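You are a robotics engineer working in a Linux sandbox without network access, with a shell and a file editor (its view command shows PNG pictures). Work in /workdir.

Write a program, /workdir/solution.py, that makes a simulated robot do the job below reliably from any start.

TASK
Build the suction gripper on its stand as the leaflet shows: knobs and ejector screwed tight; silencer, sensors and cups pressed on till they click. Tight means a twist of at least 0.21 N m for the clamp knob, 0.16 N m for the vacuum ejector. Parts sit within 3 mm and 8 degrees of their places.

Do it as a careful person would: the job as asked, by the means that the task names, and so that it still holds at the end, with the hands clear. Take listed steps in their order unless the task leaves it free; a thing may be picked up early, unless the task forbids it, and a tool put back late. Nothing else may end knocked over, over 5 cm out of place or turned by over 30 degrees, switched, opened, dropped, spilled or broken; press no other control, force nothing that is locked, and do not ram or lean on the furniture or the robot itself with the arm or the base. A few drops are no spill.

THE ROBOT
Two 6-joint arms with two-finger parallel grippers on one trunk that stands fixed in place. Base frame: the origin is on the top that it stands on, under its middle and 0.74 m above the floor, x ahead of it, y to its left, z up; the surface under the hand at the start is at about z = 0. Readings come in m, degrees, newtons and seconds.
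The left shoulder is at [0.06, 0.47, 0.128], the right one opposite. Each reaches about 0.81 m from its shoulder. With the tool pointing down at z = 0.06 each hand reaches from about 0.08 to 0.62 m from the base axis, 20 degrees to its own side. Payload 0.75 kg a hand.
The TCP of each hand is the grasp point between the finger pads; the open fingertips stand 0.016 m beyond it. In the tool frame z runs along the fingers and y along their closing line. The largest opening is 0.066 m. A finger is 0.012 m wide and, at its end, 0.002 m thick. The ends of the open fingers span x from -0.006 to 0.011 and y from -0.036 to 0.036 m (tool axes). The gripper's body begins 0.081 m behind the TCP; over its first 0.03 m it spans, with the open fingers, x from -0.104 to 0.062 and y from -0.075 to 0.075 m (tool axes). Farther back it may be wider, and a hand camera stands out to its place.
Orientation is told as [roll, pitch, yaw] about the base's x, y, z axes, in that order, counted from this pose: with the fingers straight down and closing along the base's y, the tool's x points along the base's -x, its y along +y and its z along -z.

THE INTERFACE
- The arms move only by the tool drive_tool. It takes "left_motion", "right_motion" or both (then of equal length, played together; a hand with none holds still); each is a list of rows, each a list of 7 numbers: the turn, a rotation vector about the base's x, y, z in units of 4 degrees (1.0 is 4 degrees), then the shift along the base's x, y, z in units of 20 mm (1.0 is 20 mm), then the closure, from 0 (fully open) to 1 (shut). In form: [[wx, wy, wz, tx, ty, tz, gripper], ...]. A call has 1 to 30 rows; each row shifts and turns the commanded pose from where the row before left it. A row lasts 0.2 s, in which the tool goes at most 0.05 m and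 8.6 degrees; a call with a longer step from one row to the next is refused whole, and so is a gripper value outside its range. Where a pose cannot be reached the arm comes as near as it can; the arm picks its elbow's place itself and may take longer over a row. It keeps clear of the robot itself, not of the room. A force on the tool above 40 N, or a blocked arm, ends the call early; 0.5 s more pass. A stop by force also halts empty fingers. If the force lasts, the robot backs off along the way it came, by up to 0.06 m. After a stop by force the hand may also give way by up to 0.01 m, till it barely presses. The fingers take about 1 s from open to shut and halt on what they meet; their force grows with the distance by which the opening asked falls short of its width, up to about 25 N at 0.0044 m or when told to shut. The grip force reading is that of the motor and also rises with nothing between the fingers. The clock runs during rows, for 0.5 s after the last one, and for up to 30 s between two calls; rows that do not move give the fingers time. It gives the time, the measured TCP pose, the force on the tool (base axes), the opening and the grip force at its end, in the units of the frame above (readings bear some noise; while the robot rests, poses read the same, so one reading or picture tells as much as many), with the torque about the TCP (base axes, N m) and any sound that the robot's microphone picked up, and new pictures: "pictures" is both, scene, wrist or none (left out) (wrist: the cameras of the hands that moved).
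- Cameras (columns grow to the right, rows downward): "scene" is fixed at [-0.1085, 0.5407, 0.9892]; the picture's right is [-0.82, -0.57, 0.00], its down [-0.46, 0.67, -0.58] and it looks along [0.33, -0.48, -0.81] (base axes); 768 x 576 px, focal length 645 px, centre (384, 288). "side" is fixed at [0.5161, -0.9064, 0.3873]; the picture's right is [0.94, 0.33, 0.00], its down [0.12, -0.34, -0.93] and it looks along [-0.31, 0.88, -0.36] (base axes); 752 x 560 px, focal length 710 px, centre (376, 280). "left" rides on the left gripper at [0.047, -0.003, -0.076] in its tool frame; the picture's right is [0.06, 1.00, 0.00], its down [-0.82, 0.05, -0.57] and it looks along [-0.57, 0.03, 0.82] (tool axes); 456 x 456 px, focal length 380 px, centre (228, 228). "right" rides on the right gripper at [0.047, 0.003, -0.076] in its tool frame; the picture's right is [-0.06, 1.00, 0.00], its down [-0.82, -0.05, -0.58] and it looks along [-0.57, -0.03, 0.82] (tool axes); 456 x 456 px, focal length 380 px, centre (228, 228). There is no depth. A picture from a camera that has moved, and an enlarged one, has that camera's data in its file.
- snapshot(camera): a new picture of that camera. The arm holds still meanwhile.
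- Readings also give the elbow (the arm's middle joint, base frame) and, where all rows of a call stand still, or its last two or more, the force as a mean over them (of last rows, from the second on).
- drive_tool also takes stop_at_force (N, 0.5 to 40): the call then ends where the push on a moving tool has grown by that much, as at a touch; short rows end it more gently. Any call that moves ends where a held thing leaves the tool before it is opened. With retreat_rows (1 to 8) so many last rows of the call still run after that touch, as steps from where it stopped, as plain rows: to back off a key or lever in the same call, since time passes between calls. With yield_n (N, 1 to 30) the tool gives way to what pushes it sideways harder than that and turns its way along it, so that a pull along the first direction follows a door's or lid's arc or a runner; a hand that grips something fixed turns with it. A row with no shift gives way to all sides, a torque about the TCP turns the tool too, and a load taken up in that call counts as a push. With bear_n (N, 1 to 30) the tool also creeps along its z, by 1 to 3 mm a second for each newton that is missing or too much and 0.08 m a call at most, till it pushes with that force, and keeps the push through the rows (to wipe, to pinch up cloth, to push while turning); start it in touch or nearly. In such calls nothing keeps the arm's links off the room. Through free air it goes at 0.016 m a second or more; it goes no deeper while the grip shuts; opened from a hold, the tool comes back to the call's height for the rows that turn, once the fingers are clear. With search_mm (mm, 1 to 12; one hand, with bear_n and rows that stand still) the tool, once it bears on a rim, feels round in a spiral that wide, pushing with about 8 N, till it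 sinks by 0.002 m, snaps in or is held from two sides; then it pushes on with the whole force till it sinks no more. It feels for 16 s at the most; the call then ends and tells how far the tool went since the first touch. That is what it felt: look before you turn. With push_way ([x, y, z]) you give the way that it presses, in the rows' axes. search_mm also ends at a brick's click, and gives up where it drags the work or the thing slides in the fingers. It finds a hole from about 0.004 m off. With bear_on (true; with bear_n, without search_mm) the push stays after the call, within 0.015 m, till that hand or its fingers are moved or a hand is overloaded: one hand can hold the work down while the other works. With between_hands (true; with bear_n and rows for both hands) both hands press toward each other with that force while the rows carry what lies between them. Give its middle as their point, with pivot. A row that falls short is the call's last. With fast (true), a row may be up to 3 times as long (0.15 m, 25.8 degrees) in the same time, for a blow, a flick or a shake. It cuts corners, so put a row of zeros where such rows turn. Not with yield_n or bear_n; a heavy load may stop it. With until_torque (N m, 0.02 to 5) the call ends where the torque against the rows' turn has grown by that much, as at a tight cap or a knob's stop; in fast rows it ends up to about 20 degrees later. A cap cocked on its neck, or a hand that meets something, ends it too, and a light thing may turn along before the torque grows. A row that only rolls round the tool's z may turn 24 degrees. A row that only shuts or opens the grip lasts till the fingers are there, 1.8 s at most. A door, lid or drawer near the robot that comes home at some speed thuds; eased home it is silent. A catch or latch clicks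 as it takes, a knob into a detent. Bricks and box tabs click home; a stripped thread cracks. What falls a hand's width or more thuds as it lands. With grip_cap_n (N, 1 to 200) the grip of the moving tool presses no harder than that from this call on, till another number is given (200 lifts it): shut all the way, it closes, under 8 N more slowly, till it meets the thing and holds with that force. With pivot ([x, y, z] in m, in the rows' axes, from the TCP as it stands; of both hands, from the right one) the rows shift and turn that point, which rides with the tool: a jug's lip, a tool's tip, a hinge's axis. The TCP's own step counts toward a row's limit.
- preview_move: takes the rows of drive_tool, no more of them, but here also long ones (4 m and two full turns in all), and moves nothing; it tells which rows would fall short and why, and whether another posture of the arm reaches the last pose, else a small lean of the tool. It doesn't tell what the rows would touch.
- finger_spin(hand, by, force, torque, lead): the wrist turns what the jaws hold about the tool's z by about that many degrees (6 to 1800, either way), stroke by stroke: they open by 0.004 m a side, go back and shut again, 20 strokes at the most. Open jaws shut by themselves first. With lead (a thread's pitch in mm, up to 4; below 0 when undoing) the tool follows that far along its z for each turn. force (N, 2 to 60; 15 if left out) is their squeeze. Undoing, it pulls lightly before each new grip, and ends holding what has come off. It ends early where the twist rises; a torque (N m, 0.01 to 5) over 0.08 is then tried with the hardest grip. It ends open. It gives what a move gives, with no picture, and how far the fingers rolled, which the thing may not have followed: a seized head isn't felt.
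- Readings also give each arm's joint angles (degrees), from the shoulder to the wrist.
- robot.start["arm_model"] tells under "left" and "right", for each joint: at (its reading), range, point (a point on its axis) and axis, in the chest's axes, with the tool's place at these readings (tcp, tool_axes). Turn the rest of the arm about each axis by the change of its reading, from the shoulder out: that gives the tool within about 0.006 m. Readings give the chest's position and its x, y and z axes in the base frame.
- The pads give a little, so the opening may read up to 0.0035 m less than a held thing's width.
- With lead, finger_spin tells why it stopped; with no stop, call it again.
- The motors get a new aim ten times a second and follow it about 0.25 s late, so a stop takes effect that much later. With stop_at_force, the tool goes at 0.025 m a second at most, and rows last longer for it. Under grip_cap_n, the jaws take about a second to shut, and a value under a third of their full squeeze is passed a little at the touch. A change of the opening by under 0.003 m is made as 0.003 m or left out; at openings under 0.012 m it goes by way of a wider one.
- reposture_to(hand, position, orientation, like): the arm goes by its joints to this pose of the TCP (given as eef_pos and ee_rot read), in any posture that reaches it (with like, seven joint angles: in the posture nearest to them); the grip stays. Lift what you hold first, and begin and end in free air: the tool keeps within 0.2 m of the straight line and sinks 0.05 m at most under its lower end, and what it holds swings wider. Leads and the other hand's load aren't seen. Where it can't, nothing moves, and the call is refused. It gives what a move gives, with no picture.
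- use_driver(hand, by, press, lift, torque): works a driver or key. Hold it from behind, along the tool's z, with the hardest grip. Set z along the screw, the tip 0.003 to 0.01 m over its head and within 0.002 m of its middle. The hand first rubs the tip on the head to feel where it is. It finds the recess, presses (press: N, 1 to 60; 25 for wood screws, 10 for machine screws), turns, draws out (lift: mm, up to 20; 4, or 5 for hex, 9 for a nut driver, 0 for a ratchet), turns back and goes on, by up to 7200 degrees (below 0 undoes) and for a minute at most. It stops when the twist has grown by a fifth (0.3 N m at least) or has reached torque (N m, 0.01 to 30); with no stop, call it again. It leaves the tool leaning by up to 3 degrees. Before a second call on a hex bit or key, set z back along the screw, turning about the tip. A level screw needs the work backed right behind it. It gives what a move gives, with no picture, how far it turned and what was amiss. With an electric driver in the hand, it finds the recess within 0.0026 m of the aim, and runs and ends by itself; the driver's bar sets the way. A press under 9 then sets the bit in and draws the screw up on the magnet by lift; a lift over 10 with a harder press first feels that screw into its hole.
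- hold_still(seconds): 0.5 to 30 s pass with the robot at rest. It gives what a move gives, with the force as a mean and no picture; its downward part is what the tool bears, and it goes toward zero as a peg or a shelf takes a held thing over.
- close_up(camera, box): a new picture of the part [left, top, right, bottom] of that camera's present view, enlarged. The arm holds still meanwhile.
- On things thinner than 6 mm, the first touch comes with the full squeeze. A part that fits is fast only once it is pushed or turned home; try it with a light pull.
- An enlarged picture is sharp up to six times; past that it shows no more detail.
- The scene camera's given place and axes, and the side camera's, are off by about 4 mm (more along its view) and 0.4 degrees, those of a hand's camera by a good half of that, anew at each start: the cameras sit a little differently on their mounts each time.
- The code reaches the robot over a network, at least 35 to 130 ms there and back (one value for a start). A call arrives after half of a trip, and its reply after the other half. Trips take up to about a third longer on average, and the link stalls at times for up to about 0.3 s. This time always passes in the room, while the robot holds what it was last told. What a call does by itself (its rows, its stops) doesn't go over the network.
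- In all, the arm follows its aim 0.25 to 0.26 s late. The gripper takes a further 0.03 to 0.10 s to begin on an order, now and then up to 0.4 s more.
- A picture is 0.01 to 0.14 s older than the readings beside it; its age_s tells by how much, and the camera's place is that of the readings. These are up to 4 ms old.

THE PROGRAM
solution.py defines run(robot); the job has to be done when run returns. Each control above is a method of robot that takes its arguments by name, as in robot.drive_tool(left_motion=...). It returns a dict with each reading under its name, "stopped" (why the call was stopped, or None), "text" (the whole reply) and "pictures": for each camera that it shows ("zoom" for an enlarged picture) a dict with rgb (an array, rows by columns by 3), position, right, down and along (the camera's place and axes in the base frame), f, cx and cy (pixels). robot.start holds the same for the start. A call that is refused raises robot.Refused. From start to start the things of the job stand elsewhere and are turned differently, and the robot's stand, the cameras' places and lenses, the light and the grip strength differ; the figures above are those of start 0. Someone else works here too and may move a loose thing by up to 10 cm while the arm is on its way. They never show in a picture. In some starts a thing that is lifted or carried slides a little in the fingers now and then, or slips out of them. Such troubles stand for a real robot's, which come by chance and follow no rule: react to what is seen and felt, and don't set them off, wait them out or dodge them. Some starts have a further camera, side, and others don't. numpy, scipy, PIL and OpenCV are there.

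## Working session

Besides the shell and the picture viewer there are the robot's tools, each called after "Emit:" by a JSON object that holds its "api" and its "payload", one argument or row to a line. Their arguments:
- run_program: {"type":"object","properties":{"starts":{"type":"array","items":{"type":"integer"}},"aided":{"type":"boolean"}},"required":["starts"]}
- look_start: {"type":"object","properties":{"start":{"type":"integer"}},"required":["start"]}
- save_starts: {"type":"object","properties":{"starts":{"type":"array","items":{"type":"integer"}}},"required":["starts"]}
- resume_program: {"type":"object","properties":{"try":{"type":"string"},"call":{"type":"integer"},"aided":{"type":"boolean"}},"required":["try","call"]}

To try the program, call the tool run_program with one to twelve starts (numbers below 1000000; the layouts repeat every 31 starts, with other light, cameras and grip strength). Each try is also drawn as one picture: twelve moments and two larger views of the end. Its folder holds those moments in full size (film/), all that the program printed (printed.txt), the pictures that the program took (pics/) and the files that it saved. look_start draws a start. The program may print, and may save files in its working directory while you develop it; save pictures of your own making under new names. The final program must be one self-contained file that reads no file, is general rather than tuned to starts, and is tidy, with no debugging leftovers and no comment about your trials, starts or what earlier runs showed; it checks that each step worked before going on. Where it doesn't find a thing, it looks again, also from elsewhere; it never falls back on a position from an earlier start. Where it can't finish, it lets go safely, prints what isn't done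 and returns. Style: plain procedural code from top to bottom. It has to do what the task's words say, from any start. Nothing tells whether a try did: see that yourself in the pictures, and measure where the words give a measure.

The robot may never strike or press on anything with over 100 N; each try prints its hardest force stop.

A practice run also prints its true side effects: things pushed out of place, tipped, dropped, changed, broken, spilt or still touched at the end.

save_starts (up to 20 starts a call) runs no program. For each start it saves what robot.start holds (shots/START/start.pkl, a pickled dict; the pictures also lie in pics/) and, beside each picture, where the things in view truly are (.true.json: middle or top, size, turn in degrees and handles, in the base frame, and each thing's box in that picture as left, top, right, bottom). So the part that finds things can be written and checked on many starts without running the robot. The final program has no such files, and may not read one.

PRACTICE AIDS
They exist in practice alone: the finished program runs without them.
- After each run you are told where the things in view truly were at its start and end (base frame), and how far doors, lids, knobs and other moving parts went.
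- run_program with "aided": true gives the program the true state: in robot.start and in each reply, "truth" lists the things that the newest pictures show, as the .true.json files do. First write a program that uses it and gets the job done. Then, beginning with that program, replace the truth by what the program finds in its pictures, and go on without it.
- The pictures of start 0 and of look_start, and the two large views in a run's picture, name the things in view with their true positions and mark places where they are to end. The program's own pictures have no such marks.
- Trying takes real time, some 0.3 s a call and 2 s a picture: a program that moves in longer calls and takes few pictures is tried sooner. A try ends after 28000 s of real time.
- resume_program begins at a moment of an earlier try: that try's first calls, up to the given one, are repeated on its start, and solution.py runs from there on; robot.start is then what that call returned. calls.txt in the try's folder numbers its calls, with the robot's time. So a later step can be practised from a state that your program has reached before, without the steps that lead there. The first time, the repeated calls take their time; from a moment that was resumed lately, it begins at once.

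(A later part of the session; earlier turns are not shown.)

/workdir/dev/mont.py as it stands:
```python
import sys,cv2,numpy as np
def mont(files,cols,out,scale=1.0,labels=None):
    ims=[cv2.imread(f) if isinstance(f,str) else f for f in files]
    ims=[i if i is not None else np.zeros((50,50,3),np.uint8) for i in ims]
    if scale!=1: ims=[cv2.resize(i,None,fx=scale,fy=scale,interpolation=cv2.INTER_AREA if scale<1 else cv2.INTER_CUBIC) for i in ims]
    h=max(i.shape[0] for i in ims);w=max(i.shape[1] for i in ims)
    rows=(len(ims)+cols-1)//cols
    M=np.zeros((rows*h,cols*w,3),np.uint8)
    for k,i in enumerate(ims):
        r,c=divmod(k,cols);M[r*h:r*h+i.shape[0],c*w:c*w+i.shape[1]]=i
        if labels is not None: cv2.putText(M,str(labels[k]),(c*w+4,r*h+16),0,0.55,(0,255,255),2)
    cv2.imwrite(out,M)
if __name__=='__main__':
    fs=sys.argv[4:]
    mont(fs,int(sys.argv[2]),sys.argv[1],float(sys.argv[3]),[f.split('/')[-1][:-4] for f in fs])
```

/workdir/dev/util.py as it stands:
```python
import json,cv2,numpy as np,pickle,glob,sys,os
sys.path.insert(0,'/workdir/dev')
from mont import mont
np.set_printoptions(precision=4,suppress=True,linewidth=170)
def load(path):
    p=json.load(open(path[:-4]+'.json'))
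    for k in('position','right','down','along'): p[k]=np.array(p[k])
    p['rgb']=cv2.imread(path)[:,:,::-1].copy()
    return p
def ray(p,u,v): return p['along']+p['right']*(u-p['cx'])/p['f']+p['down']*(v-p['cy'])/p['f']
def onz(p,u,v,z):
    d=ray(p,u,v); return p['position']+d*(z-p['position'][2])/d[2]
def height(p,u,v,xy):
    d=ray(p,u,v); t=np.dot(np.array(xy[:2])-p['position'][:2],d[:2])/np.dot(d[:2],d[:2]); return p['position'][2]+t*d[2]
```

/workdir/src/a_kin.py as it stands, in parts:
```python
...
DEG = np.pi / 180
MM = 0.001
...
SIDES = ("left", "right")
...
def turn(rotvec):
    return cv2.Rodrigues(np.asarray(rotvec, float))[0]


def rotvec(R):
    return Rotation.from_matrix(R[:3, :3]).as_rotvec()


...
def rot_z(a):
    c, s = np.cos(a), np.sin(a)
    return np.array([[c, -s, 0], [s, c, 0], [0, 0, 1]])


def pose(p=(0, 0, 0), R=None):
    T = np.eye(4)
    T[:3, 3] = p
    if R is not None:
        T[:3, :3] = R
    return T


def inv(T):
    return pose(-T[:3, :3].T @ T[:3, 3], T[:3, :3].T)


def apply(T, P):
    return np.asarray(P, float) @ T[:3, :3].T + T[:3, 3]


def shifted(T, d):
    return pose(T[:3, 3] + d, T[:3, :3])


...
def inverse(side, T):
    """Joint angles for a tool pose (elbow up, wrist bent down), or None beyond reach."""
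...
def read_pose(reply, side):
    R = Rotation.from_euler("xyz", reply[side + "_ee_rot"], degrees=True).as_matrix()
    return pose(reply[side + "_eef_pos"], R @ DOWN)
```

View /workdir/tmp/a.png

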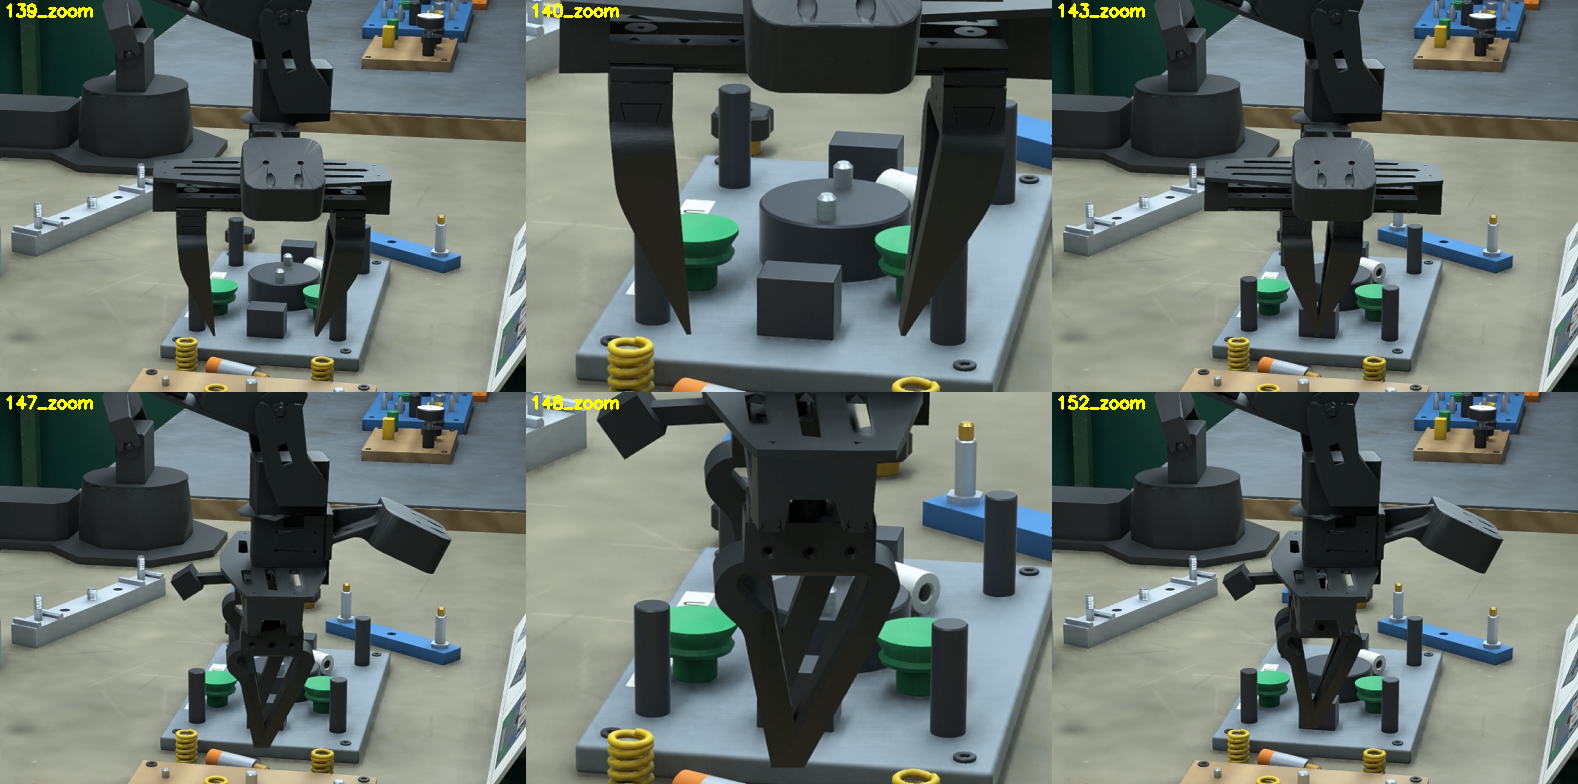

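View /workdir/tmp/b.png

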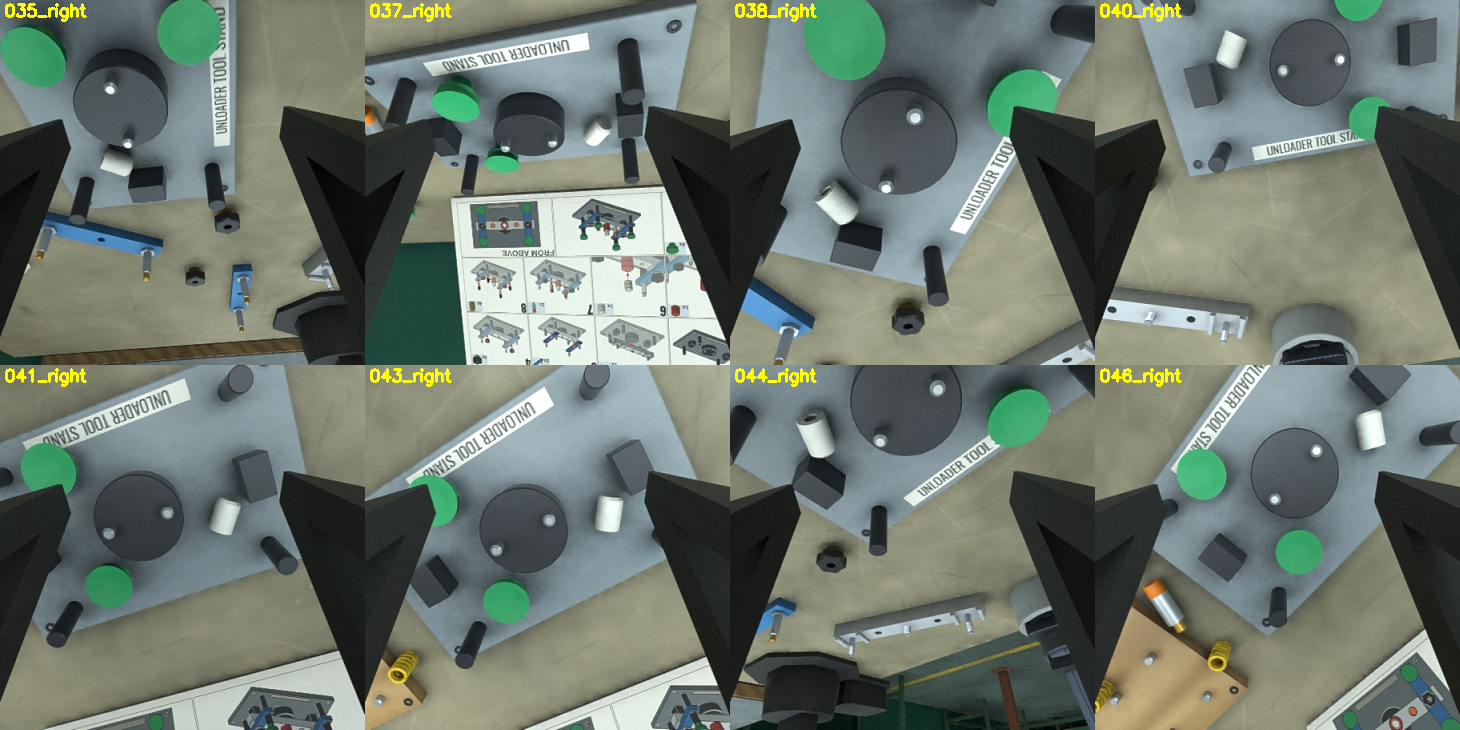

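```bash
cd /workdir; cat > dev/an2.py <<'E'
from util import *
exec(open('/workdir/src/a_kin.py').read())
for st in (1,0,8):
    L=pickle.load(open(f'runs/005_start{st}/log.pkl','rb'))
    prev=None;D={}
    for name,k,r,cmd,tag in L:
        if name!='drive_tool' or 'right_motion' not in k: continue
        qc=inverse('right',cmd['right']); M=read_pose(r,'right'); qm=inverse('right',M)
        if prev is not None: D.setdefault(tag,[]).append(np.r_[(qm-qc)/DEG,(qc-prev)/DEG,(M[:3,3]-cmd['right'][:3,3])*1000])
        prev=qc
    print('start',st)
    for tag in ('view','rand','d6','d12','d10'):
        A=np.array(D[tag]); print(tag,'mean',A[:,:6].mean(0).round(2),'sd',A[:,:6].std(0).round(2),'pos',A[:,12:].mean(0).round(1),A[:,12:].std(0).round(2))
        if tag in('rand','view'):
            o=[]
            for j in range(6):
                m=abs(A[:,6+j])>1; X=np.c_[np.sign(A[m,6+j]),np.ones(m.sum())]; c=np.linalg.lstsq(X,A[m,j],rcond=None)[0]; o.append((c[0],(A[m,j]-X@c).std()))
            print('    dead',np.round(o,2).T.tolist())
E
python3 dev/an2.py; python3 - <<'E'
import sys; sys.path.insert(0,'/workdir/dev')
from util import *
exec(open('/workdir/src/a_kin.py').read())
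L=pickle.load(open('runs/005_start1/log.pkl','rb'))
Z=[x for x in L if x[0]=='close_up']; fs=sorted(glob.glob('runs/005_start1/pics/*zoom.png'))
ims=[]
for i,(ax,tip) in {1:(1,(388,478)),5:(0,(375,536)),4:(0,(340,506))}.items():
    p=load(fs[i]); T=Z[i][3]['right']; im=np.clip((p['rgb'][:,:,::-1]/255.)**.6*255,0,255).astype(np.uint8).copy()
    off=-.034 if ax==0 else 0
    def pr(P):
        d=apply(T,P)-p['position']; return np.array([p['cx']+p['f']*d@p['right']/(d@p['along']),p['cy']+p['f']*d@p['down']/(d@p['along'])])
    sgn=np.sign(T[:3,1]@p['along'])
    base=np.array([0,.034*-sgn if i==5 else 0,0])
    for a in range(-100,101,10):
        for z in range(-200,21,10):
            P=base.copy(); P[ax]+=a/1000; P[2]=z/1000; u=pr(P)
            cv2.circle(im,(int(u[0]),int(u[1])),2 if a%50 or z%50 else 4,(0,0,255) if a and z else (0,255,255),-1)
    ims.append(im)
mont(ims,3,'tmp/a.png',.85)
E
```

```text
start 1
view mean [ 0.04  1.07 -0.16 -0.14  0.36  0.01] sd [0.27 0.88 1.   0.56 0.67 0.43] pos [-0.1 -0.9 -8.5] [1.54 1.66 4.67]
    dead [[-0.17, -0.63, -0.23, -0.24, -0.01, -0.02], [0.22, 0.67, 1.04, 0.52, 0.7, 0.43]]
rand mean [-0.13  0.6   0.37  0.17 -0.19 -0.23] sd [0.14 0.63 0.4  0.2  0.24 0.21] pos [-0.1 -0.8 -6.4] [1.26 1.68 4.7 ]
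    dead [[-0.13, -0.71, -0.44, -0.18, -0.22, -0.23], [0.08, 0.17, 0.2, 0.11, 0.16, 0.13]]
d6 mean [-0.11  0.6   0.32  0.11 -0.21 -0.24] sd [0.07 0.4  0.19 0.05 0.17 0.11] pos [ 0.1 -0.7 -6. ] [0.64 0.71 2.71]
d12 mean [-0.06  0.64  0.21  0.19 -0.06 -0.07] sd [0.07 0.18 0.15 0.08 0.13 0.18] pos [-0.5 -0.3 -5.8] [0.61 0.52 1.48]
d10 mean [-0.18  0.58  0.3   0.2  -0.2  -0.29] sd [0.08 0.3  0.12 0.09 0.12 0.08] pos [ 0.3 -0.8 -5.8] [0.36 0.68 2.47]
start 0
view mean [ 0.09  0.84 -0.16 -0.23  0.58  0.13] sd [0.35 0.8  0.81 0.74 0.57 0.48] pos [-0.8 -1.3 -6.7] [1.12 1.69 4.33]
    dead [[-0.14, -0.58, -0.31, -0.33, -0.04, -0.01], [0.34, 0.59, 0.8, 0.66, 0.6, 0.48]]
rand mean [-0.07  0.3   0.5   0.06 -0.2  -0.1 ] sd [0.18 0.64 0.47 0.23 0.28 0.18] pos [-0.5 -1.3 -4.8] [1.72 1.8  4.96]
    dead [[-0.14, -0.75, -0.51, -0.22, -0.23, -0.16], [0.12, 0.18, 0.21, 0.13, 0.18, 0.09]]
d6 mean [-0.06  0.25  0.45  0.06 -0.19 -0.15] sd [0.07 0.41 0.18 0.09 0.09 0.15] pos [-0.5 -1.2 -4.2] [0.75 0.71 2.73]
d12 mean [-0.09  0.32  0.54  0.2  -0.21 -0.03] sd [0.07 0.2  0.18 0.06 0.15 0.12] pos [-0.9 -1.3 -5.1] [0.52 0.91 1.22]
d10 mean [-0.06  0.31  0.47 -0.01 -0.19 -0.14] sd [0.07 0.32 0.17 0.07 0.16 0.09] pos [-0.4 -1.4 -4.6] [0.71 0.63 2.21]
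start 8
view mean [ 0.02  0.97 -0.51 -0.29  0.81  0.14] sd [0.35 0.81 0.88 0.73 0.62 0.44] pos [ 0.4 -1.4 -5.9] [1.46 1.75 4.2 ]
    dead [[-0.13, -0.56, -0.32, -0.35, -0.07, 0.01], [0.31, 0.6, 0.83, 0.65, 0.62, 0.44]]
rand mean [ 0.03  0.33  0.41 -0.31 -0.18  0.07] sd [0.16 0.6  0.44 0.24 0.32 0.24] pos [ 0.1 -1.3 -4.5] [1.49 1.78 4.77]
    dead [[-0.1, -0.69, -0.44, -0.23, -0.28, -0.23], [0.12, 0.13, 0.17, 0.11, 0.2, 0.12]]
d6 mean [-0.    0.33  0.17 -0.33 -0.03  0.03] sd [0.05 0.38 0.1  0.08 0.11 0.15] pos [ 0.6 -1.1 -3.3] [0.4  0.63 2.83]
d12 mean [ 0.09  0.43  0.24 -0.26  0.03  0.32] sd [0.09 0.14 0.19 0.11 0.11 0.09] pos [-0.4 -1.  -4.4] [0.68 0.8  1.18]
d10 mean [-0.02  0.32  0.31 -0.33 -0.02 -0.07] sd [0.09 0.31 0.13 0.08 0.11 0.14] pos [ 0.4 -1.7 -3.9] [0.4  0.85 2.18]
```

View /workdir/tmp/a.png

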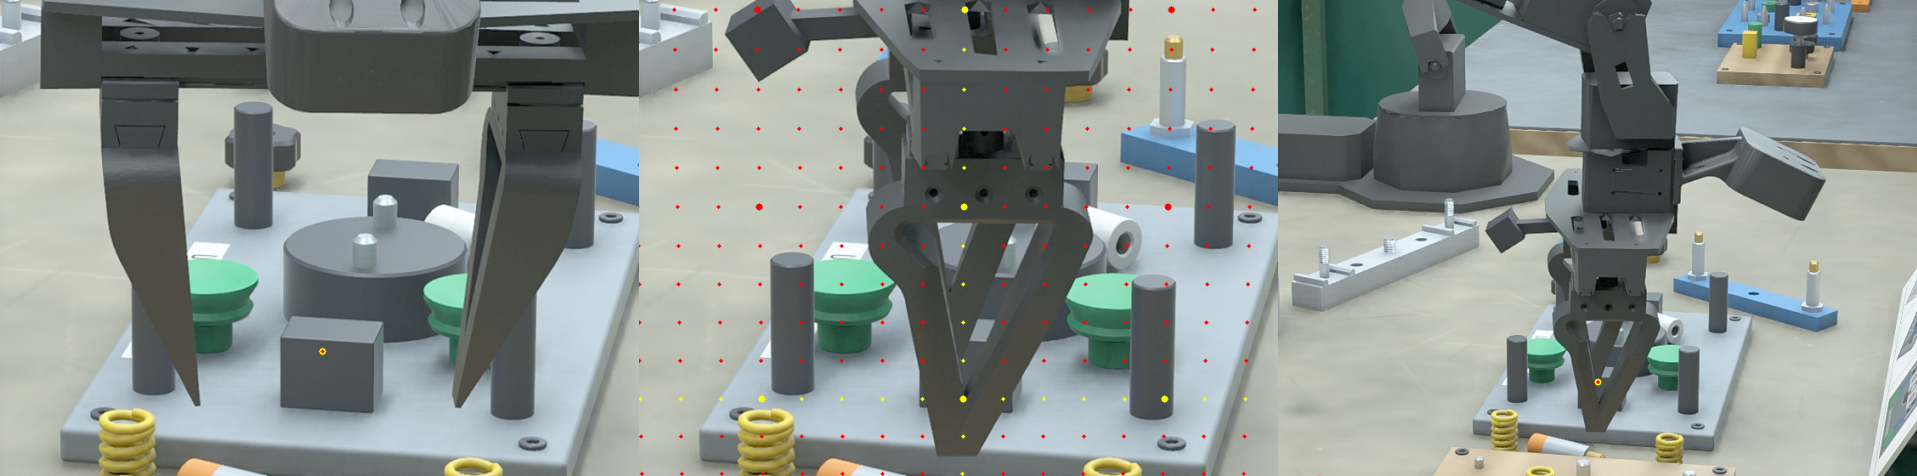

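```bash
cd /workdir; cat > src/b_shape.py <<'E'

# ---------------------------------------------------------------- shapes (given in mm)

def lathe(colour, profile, x=0, y=0):
    """A turned body: (z, radius) corners from the bottom up."""
    out = [("ring", x, y, z, r) for z, r in profile if r > 0]
    return out + [("cone", x, y, a[0], b[0], a[1], b[1], colour)
                  for a, b in zip(profile, profile[1:]) if b[0] > a[0]]


def rod(colour, z0, z1, r, x=0, y=0):
    return lathe(colour, [(z0, r), (z1, r)], x, y)


def loop(corners):
    return [("line", *a, *b) for a, b in zip(corners, corners[1:] + corners[:1])]


def oblong(z, hx, hy, x=0, y=0):
    return loop([(x - hx, y - hy, z), (x + hx, y - hy, z), (x + hx, y + hy, z), (x - hx, y + hy, z)])


def block(colour, z0, z1, hx, hy, x=0, y=0):
    posts = [("line", x + a, y + b, z0, x + a, y + b, z1) for a in (-hx, hx) for b in (-hy, hy)]
    return [("box", x, y, z0, z1, hx, hy, colour)] + oblong(z0, hx, hy, x, y) + oblong(z1, hx, hy, x, y) + posts


def shape(items):
    model = {}
    for kind, n in (("cone", 6), ("box", 6), ("ring", 4), ("line", 6)):
        model[kind] = np.array([i[1:n + 1] for i in items if i[0] == kind], float).reshape(-1, n) * MM
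    model["colour"] = [i[7] for kind in ("cone", "box") for i in items if i[0] == kind]
    return model


def moved(items, dx, dy, dz):
    """The same items, shifted."""
    steps = {"cone": (dx, dy, dz, dz), "box": (dx, dy, dz, dz), "ring": (dx, dy, dz), "line": (dx, dy, dz) * 2}
    return [(i[0], *np.add(i[1:1 + len(steps[i[0]])], steps[i[0]]), *i[1 + len(steps[i[0]]):]) for i in items]


def spread(lengths, step, least):
    """Sample evenly along several edges: each sample's edge and its fraction along it."""
    n = np.clip(np.ceil(lengths / step - 0.013), least, 60).astype(int)
    edge = np.repeat(np.arange(len(n)), n)
    return edge, (np.arange(n.sum()) - np.repeat(np.cumsum(n) - n, n) + 0.5) / n[edge]


def outline(model, eye, step):
    """Points and tangents on all edges and contours of a shape, as seen from the eye."""
    x, y, z0, z1, r0, r1 = model["cone"].T
    dx, dy = eye[0] - x, eye[1] - y
    graze = (r0 + (r1 - r0) * (eye[2] - z0) / (z1 - z0)) / np.maximum(np.hypot(dx, dy), 1e-9)
    lines = [model["line"]]
    for sign in (1, -1):
        a = np.arctan2(dy, dx) + sign * np.arccos(np.clip(graze, -1, 1))
        c, s = np.cos(a), np.sin(a)
        lines.append(np.c_[x + r0 * c, y + r0 * s, z0, x + r1 * c, y + r1 * s, z1][abs(graze) < 0.98])
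    lines = np.vstack(lines)
    span = lines[:, 3:] - lines[:, :3]
    e, s = spread(np.linalg.norm(span, axis=1), step, 1)
    ring, a = spread(2 * np.pi * model["ring"][:, 3], step, 8)
    ring, a = model["ring"][ring], 2 * np.pi * a
    P = np.vstack([lines[e, :3] + (0.04 + 0.92 * s)[:, None] * span[e],
                   ring[:, :3] + ring[:, 3:] * np.c_[np.cos(a), np.sin(a), 0 * a]])
    T = np.vstack([span[e], np.c_[-np.sin(a), np.cos(a), 0 * a]])
    return P, T / np.linalg.norm(T, axis=1, keepdims=True)


def slab(origin, way, low, high):
    with np.errstate(divide="ignore", invalid="ignore"):
        a, b = (low - origin) / way, (high - origin) / way
    return np.minimum(a, b), np.maximum(a, b)


def hidden(model, eye, P, grow=-0.1 * MM):
    """Which points the shape hides from the eye."""
    D = (P - eye).astype(np.float32)
    dx, dy, dz = D[:, :1], D[:, 1:2], D[:, 2:] + np.float32(1e-9)
    out = np.zeros(len(P), bool)
    if len(model["cone"]):
        x, y, z0, z1, r0, r1 = (model["cone"] - [eye[0], eye[1], eye[2], eye[2], -grow, -grow]).T.astype(np.float32)
        t0, t1 = slab(0, dz, z0 - grow / 2, z1 + grow / 2)
        t0, t1 = np.maximum(t0, 0), np.minimum(t1, 1)
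        k = (r1 - r0) / (z1 - z0)
        r, dr = r0 - k * z0, k * dz
        a = dx * dx + dy * dy - dr * dr
        nearest = np.clip((dx * x + dy * y + r * dr) / np.where(abs(a) < 1e-12, 1e-12, a), t0, t1)
        inside = [(t * dx - x) ** 2 + (t * dy - y) ** 2 < (r + t * dr) ** 2 for t in (t0, t1, nearest)]
        out |= ((t0 < t1) & (inside[0] | inside[1] | inside[2])).any(1)
    if len(model["box"]):
        x, y, z0, z1, hx, hy = (model["box"] + [0, 0, -grow, grow, grow, grow]).T
        spans = slab(eye[0], dx, x - hx, x + hx), slab(eye[1], dy, y - hy, y + hy), slab(eye[2], dz, z0, z1)
        t0 = np.maximum(np.maximum(spans[0][0], spans[1][0]), np.maximum(spans[2][0], 0))
        out |= (t0 < np.minimum(np.minimum(spans[0][1], spans[1][1]), np.minimum(spans[2][1], 1))).any(1)
    return out

E
cat > src/c_fit.py <<'E'

# ---------------------------------------------------------------- fitting shapes to pictures

def project(view, P):
    """Pixels (as array indices) and depths of points."""
    Q = (np.atleast_2d(P) - view["T"][:3, 3]) @ view["T"][:3, :3]
    depth = np.maximum(Q[:, 2], 1e-3)
    return Q[:, :2] / depth[:, None] * view["f"] + view["c"], depth


def sight(view, px):
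    """The line of sight through pixels, scaled to unit depth."""
    px = (np.atleast_2d(px) - view["c"]) / view["f"]
    return np.c_[px, np.ones(len(px))] @ view["T"][:3, :3].T


def on_level(view, px, z):
    way = sight(view, px)
    return view["T"][:3, 3] + way * ((z - view["T"][2, 3]) / np.minimum(way[:, 2], -1e-3))[:, None]


def in_sight(view, px, margin=3):
    h, w = view["free"].shape
    ok = (px[:, 0] > margin) & (px[:, 0] < w - 1 - margin) & (px[:, 1] > margin) & (px[:, 1] < h - 1 - margin)
    ok[ok] = view["free"][px[ok, 1].round().astype(int), px[ok, 0].round().astype(int)] > 0
    return ok


def seen_edges(view, model, T, others=(), gap=5):
    """Visible edge samples of a shape at pose T, about gap pixels apart, in the shape's frame."""
    eye = apply(inv(T), view["T"][:3, 3])
    P, along = outline(model, eye, gap * np.linalg.norm(eye) / view["f"])
    keep = in_sight(view, project(view, apply(T, P))[0])
    P, along = P[keep], along[keep]
    keep = ~hidden(model, eye, P)
    for other, place in others:
        back = inv(place)
        keep[keep] = ~hidden(other, apply(back, view["T"][:3, 3]), apply(back @ T, P[keep]), 0.7 * MM)
    return P[keep], along[keep]


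def edge_normals(view, T, P, along):
    px = project(view, apply(T, P))[0]
    way = project(view, apply(T, P + 1e-4 * along))[0] - px
    way /= np.maximum(np.linalg.norm(way, axis=1, keepdims=True), 1e-9)
    return px, np.c_[-way[:, 1], way[:, 0]]


def find_edges(view, px, normal, reach):
    """For each sample the likeliest picture edge along its normal: offset and strength (0 to 1)."""
    half = int(np.ceil(2.2 * reach)) + 2
    s = np.arange(-half, half + 1, dtype=np.float32)
    profile = 0
    for aside in (-1.3, 0, 1.3):
        x = px[:, :1] + aside * normal[:, 1:] + s * normal[:, :1]
        y = px[:, 1:] - aside * normal[:, :1] + s * normal[:, 1:]
        profile = profile + cv2.remap(view["tone"], x.astype(np.float32), y.astype(np.float32), cv2.INTER_LINEAR,
                                      borderMode=cv2.BORDER_REPLICATE)
    slope = np.sqrt((((profile[:, 2:] - profile[:, :-2]) / 6) ** 2).sum(2))
    mid = slope[:, 1:-1]
    strength = np.clip((mid - view["grain"]) / (mid + 6), 0, 1) * ((mid >= slope[:, :-2]) & (mid > slope[:, 2:]))
    best = np.argmax(strength ** 2 * np.exp(-0.5 * (s[2:-2] / reach) ** 2), axis=1)
    row = np.arange(len(px))
    a, b, c = slope[row, best], slope[row, best + 1], slope[row, best + 2]
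    return s[2:-2][best] + np.clip(0.5 * (a - c) / np.minimum(a - 2 * b + c, -1e-6), -0.5, 0.5), strength[row, best]


def belief(centre, shift, spin, axes=np.eye(3)):
    """How far a pose may be off: mm along and degrees about the given axes, turning about centre."""
    rows = np.zeros((6, 6))
    rows[:3, :3] = axes.T / (np.ones(3) * shift * MM)[:, None]
    rows[3:, 3:] = axes.T / (np.ones(3) * spin * DEG)[:, None]
    return np.asarray(centre, float), rows.T @ rows


def nudged(T, centre, x):
    R = turn(x[3:])
    return pose(centre + x[:3] + R @ (T[:3, 3] - centre), R @ T[:3, :3])


def fit(views, model, start, prior, others=(), reaches=(5, 3, 2, 1.2, 1.2), mean=None):
    """Pull a shape's edges onto the pictures' edges. Gives the pose, how well it agrees (0 to 1),
    the number of samples and the information matrix."""
    centre, info = prior
    mean = start if mean is None else mean
    R = start[:3, :3] @ mean[:3, :3].T
    x = np.r_[start[:3, 3] - centre - R @ (mean[:3, 3] - centre), rotvec(R)]
    T, agree, count, H = start, 0, 0, info
    for reach in reaches:
        found = []
        for view in views:
            P, along = seen_edges(view, model, T, others)
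            if len(P) > 3:
                px, normal = edge_normals(view, T, P, along)
                offset, strength = find_edges(view, px, normal, reach)
                found.append((view, P, px + offset[:, None] * normal, normal, strength))
        if not found:
            return T, 0, 0, info
        for _ in range(3):
            H, g, good = info.copy(), -info @ x, []
            for view, P, target, normal, strength in found:
                W = apply(T, P)
                px, depth = project(view, W)
                miss = ((target - px) * normal).sum(1)
                slope = np.c_[normal * view["f"], -((px - view["c"]) * normal).sum(1)] / depth[:, None]
                slope = slope @ view["T"][:3, :3].T
                J = np.c_[slope, np.cross(W - centre - x[:3], slope)]
                weight = strength / (1 + (miss / (0.6 * reach)) ** 2) ** 2 / (0.5 + 0.5 * reach) ** 2
                H += J.T @ (J * weight[:, None])
                g += J.T @ (weight * miss)
                good.append(np.minimum(2 * strength, 1) * np.exp(-0.5 * (miss / 1.0) ** 2))
            x = x + np.linalg.solve(H, g)
            T = nudged(mean, centre, x)
        good = np.concatenate(good)
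        agree, count = good.mean(), len(good)
    return T, agree, count, H


def edge_maps(view):
    """Blurred edge strength in eight directions, at half size."""
    if "maps" not in view:
        small = cv2.pyrDown(view["tone"])
        gx, gy = cv2.Sobel(small, -1, 1, 0, scale=0.125), cv2.Sobel(small, -1, 0, 1, scale=0.125)
        xx, xy, yy = (gx * gx).sum(2), (gx * gy).sum(2), (gy * gy).sum(2)
        size, angle = np.sqrt(xx + yy), 0.5 * np.arctan2(2 * xy, xx - yy)
        size = np.clip((size - view["grain"]) / (size + 8), 0, 1) * (view["free"][::2, ::2] > 0)
        view["maps"] = np.array([cv2.GaussianBlur(size * (np.cos(angle - k * np.pi / 8) ** 8 - 0.2), (0, 0), 0.8)
                                 for k in range(8)], np.float32)
    return view["maps"]


def slide(view, model, T, radius, others=(), keep=1):
    """Shift a shape across the picture to where its edges match best: a list of (score, pose)."""
    P, along = seen_edges(view, model, T, others, gap=8)
    if len(P) < 8:
        return []
    pick = np.linspace(0, len(P) - 1, min(len(P), 260)).astype(int)
    px, normal = edge_normals(view, T, P[pick], along[pick])
    r = int(radius / 2) + 1
    maps = np.pad(edge_maps(view), ((0, 0), (r, r), (r, r)))
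    score = np.zeros((2 * r + 1, 2 * r + 1), np.float32)
    way = np.round(np.arctan2(normal[:, 1], normal[:, 0]) * 8 / np.pi).astype(int) % 8
    for (u, v), k in zip(np.round(px / 2).astype(int), way):
        score += maps[k, v:v + 2 * r + 1, u:u + 2 * r + 1]
    middle = apply(T, P.mean(0))
    at, depth = project(view, middle)
    out = []
    for _ in range(keep):
        v, u = np.unravel_index(score.argmax(), score.shape)
        step = (sight(view, at + [2 * (u - r), 2 * (v - r)]) - sight(view, at))[0] * depth[0]
        out.append((score[v, u] / len(px), shifted(T, step)))
        cv2.circle(score, (int(u), int(v)), 4, -1e3, -1)
    return out


def tone_of(rgb):
    """Brightness and two colour differences, and the grain of their gradients."""
    tone = cv2.transform(rgb.astype(np.float32), np.array([[0.3, 0.5, 0.2], [0.8, -0.8, 0], [0.4, 0.4, -0.8]]))
    tone = cv2.GaussianBlur(tone, (0, 0), 0.6)
    return tone, 0.6 * float(np.median(np.linalg.norm(tone[::3, 2::3] - tone[::3, :-2:3], axis=2))) + 0.3

E
cat > dev/lib.py <<'E'
from util import *
for _f in sorted(glob.glob('/workdir/src/[a-c]_*.py')): exec(open(_f).read())
def mkview(p):
    R=np.c_[p['right'],p['down'],p['along']]; u,_,v=np.linalg.svd(R)
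    t,g=tone_of(p['rgb'])
    return dict(T=pose(p['position'],u@v),f=p['f'],c=np.array([p['cx'],p['cy']])-.5,rgb=p['rgb'],tone=t,grain=g,free=np.ones(p['rgb'].shape[:2],np.uint8))
def draw(view,items,scale=2,others=()):
    im=cv2.resize(view['rgb'][:,:,::-1],None,fx=scale,fy=scale,interpolation=cv2.INTER_CUBIC)
    for m,T,col in items:
        P,_=seen_edges(view,m,T,others,gap=3)
        if len(P):
            for u in (project(view,apply(T,P))[0]+.5)*scale-.5: cv2.circle(im,(int(round(u[0])),int(round(u[1]))),1 if scale>1.4 else 0,col,-1)
    return im
def crude_mask(view):
    m=view['free']
    cv2.fillPoly(m,[np.array([[-5,165],[110,135],[132,150],[130,200],[50,456],[-5,456]]),np.array([[461,165],[340,125],[340,190],[420,456],[461,456]])],0)
E
cat > dev/standfit.py <<'E'
from lib import *
PAR=dict(hx=78,hy=122,top=12,sx=68,sy=112,sr=4,sz=12.6,px=58,py=85,pr=6.5,pz=54,ur=31,uz=36,dy=20,dr=4,dz=43,bx=14.5,by=10,byy=85,bz=36,lx=-66,lhx=6,lhy=60)
def stand(p):
    it=block('grey',0,p['top'],p['hx'],p['hy'])+rod('black',p['top'],p['uz'],p['ur'])+oblong(p['top']+.2,p['lhx'],p['lhy'],p['lx'],0)
    for s in(1,-1):
        it+=rod('steel',p['uz'],p['dz'],p['dr'],0,s*p['dy'])+block('black',p['top'],p['bz'],p['bx'],p['by'],0,s*p['byy'])
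        for t in(1,-1): it+=rod('black',p['top'],p['pz'],p['pr'],t*p['px'],s*p['py'])+[('ring',t*p['sx'],s*p['sy'],p['sz'],p['sr'])]
    return shape(it)
def locate(v,M,T0,radius=70):
    c=[]
    for dy in(-4,0,4):
        for sc in(-.05,0,.05):
            T=T0@pose(R=rot_z(dy*DEG)); T=shifted(T,sc*(T0[:3,3]-v['T'][:3,3]))
            c+=slide(v,M,T,radius)
    c.sort(key=lambda x:-x[0]); best=None
    for s,T in c[:3]:
        r=fit([v],M,T,belief(T[:3,3],20,6),reaches=(6,5,4,3,2,1.2,1.2))
        if best is None or r[1]>best[1]: best=r
    return best
if __name__=='__main__':
    M=stand(PAR); out=[]
    for st,c0 in((1,(.312,-.036)),(0,(.28,0)),(8,(.31,0))):
        for side in SIDES:
            for f in sorted(glob.glob(f'runs/005_start{st}/pics/*_{side}.png'))[1:]:
                v=mkview(load(f)); crude_mask(v); t=time.time()
                r=locate(v,M,pose((*c0,0)))
                out.append((st,side,f,r[0],r[1],r[2]))
            A=[o for o in out if o[0]==st and o[1]==side]
            print(st,side,np.round([o[4] for o in A],2),'%.2f'%(time.time()-t)); print('   ',np.median([o[3][:3,3] for o in A],0),np.median([rotvec(o[3])/DEG for o in A],0))
    pickle.dump(out,open('tmp/standfit.pkl','wb'))
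    ims=[]
    for o in out[18:21]+out[40:41]:
        v=mkview(load(o[2])); crude_mask(v); ims.append(draw(v,[(M,o[3],(0,0,255))],1.5))
    mont(ims,2,'tmp/a.png')
E
export PYTHONPATH=/workdir/dev; python3 dev/standfit.py
```

```text
Traceback (most recent call last):
  File "/workdir/dev/standfit.py", line 1, in <module>
    from lib import *
  File "/workdir/dev/lib.py", line 1, in <module>
    from util import *
  File "/workdir/dev/util.py", line 1, in <module>
    import json,cv2,numpy as np,pickle,glob,sys,os
ModuleNotFoundError: No module named 'cv2'
```

View /workdir/tmp/a.png

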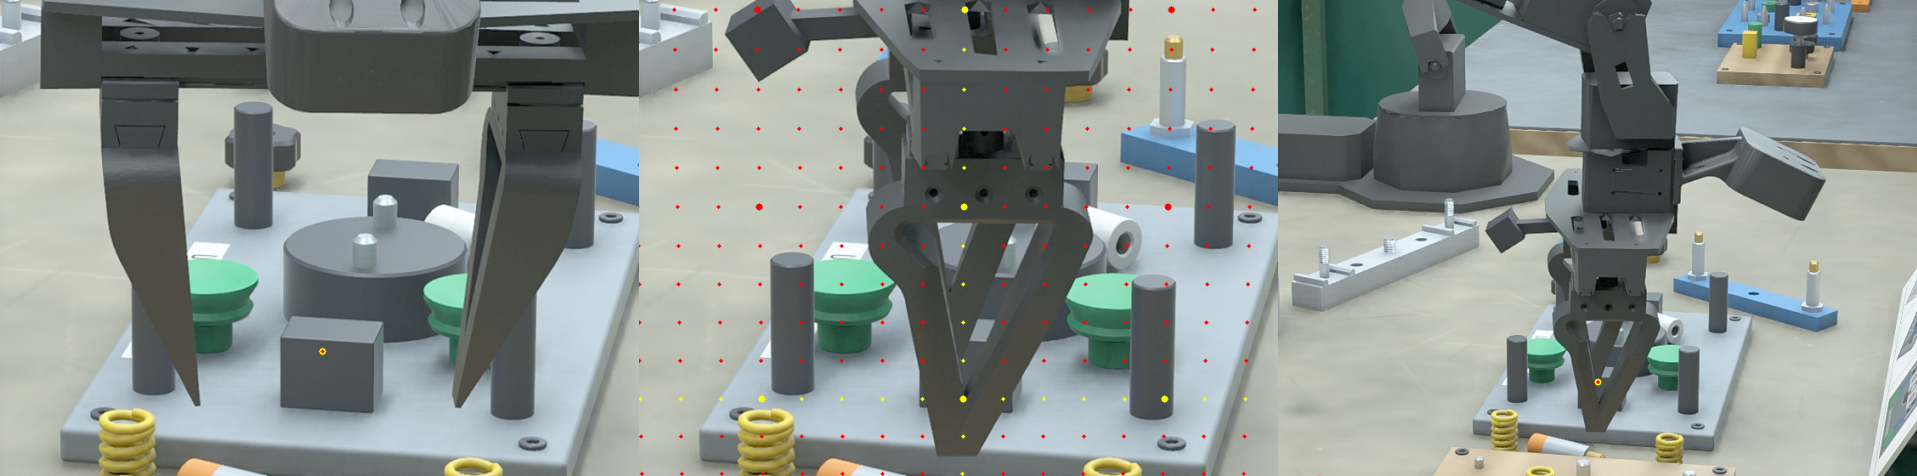

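```bash
cd /workdir; python3 dev/standfit.py
```

```text
1 left [0.69 0.52 0.67 0.63 0.63 0.63 0.64 0.68 0.65 0.62 0.64 0.66 0.64 0.65 0.64 0.6  0.6  0.57 0.62] 0.07
    [ 0.321  -0.0275 -0.0003] [2.7091 1.289  1.659 ]
1 right [0.67 0.61 0.63 0.72 0.64 0.66 0.63 0.71 0.7  0.56 0.63 0.6  0.65 0.61 0.62 0.62 0.42 0.67 0.65 0.61] 0.08
    [ 0.3179 -0.0414  0.0079] [-0.3436 -0.415  -3.1085]
0 left [0.67 0.65 0.71 0.6  0.73 0.7  0.71 0.72 0.64 0.6  0.76 0.7  0.63 0.71 0.72 0.64 0.68 0.63 0.75] 0.06
    [ 0.2692 -0.004   0.0015] [-1.9533 -1.3338  4.3154]
0 right [0.75 0.65 0.64 0.69 0.71 0.73 0.69 0.75 0.75 0.68 0.66 0.71 0.58 0.73 0.62 0.75 0.45 0.7  0.7  0.67] 0.07
    [ 0.2768  0.0075 -0.0053] [-2.4294 -4.472   4.1192]
8 left [0.68 0.66 0.69 0.64 0.66 0.65 0.63 0.67 0.67 0.71 0.66 0.68 0.53 0.66 0.65 0.64 0.29 0.61 0.64] 0.07
    [ 0.3268 -0.0349  0.0032] [ 1.7026 -0.3742  2.0664]
8 right [0.7  0.39 0.24 0.75 0.68 0.65 0.31 0.36 0.37 0.19 0.25 0.28 0.31 0.31 0.3  0.24 0.33 0.32 0.22 0.6 ] 0.07
    [ 0.3215 -0.0381  0.0004] [-2.246  -0.5229  5.0535]
```

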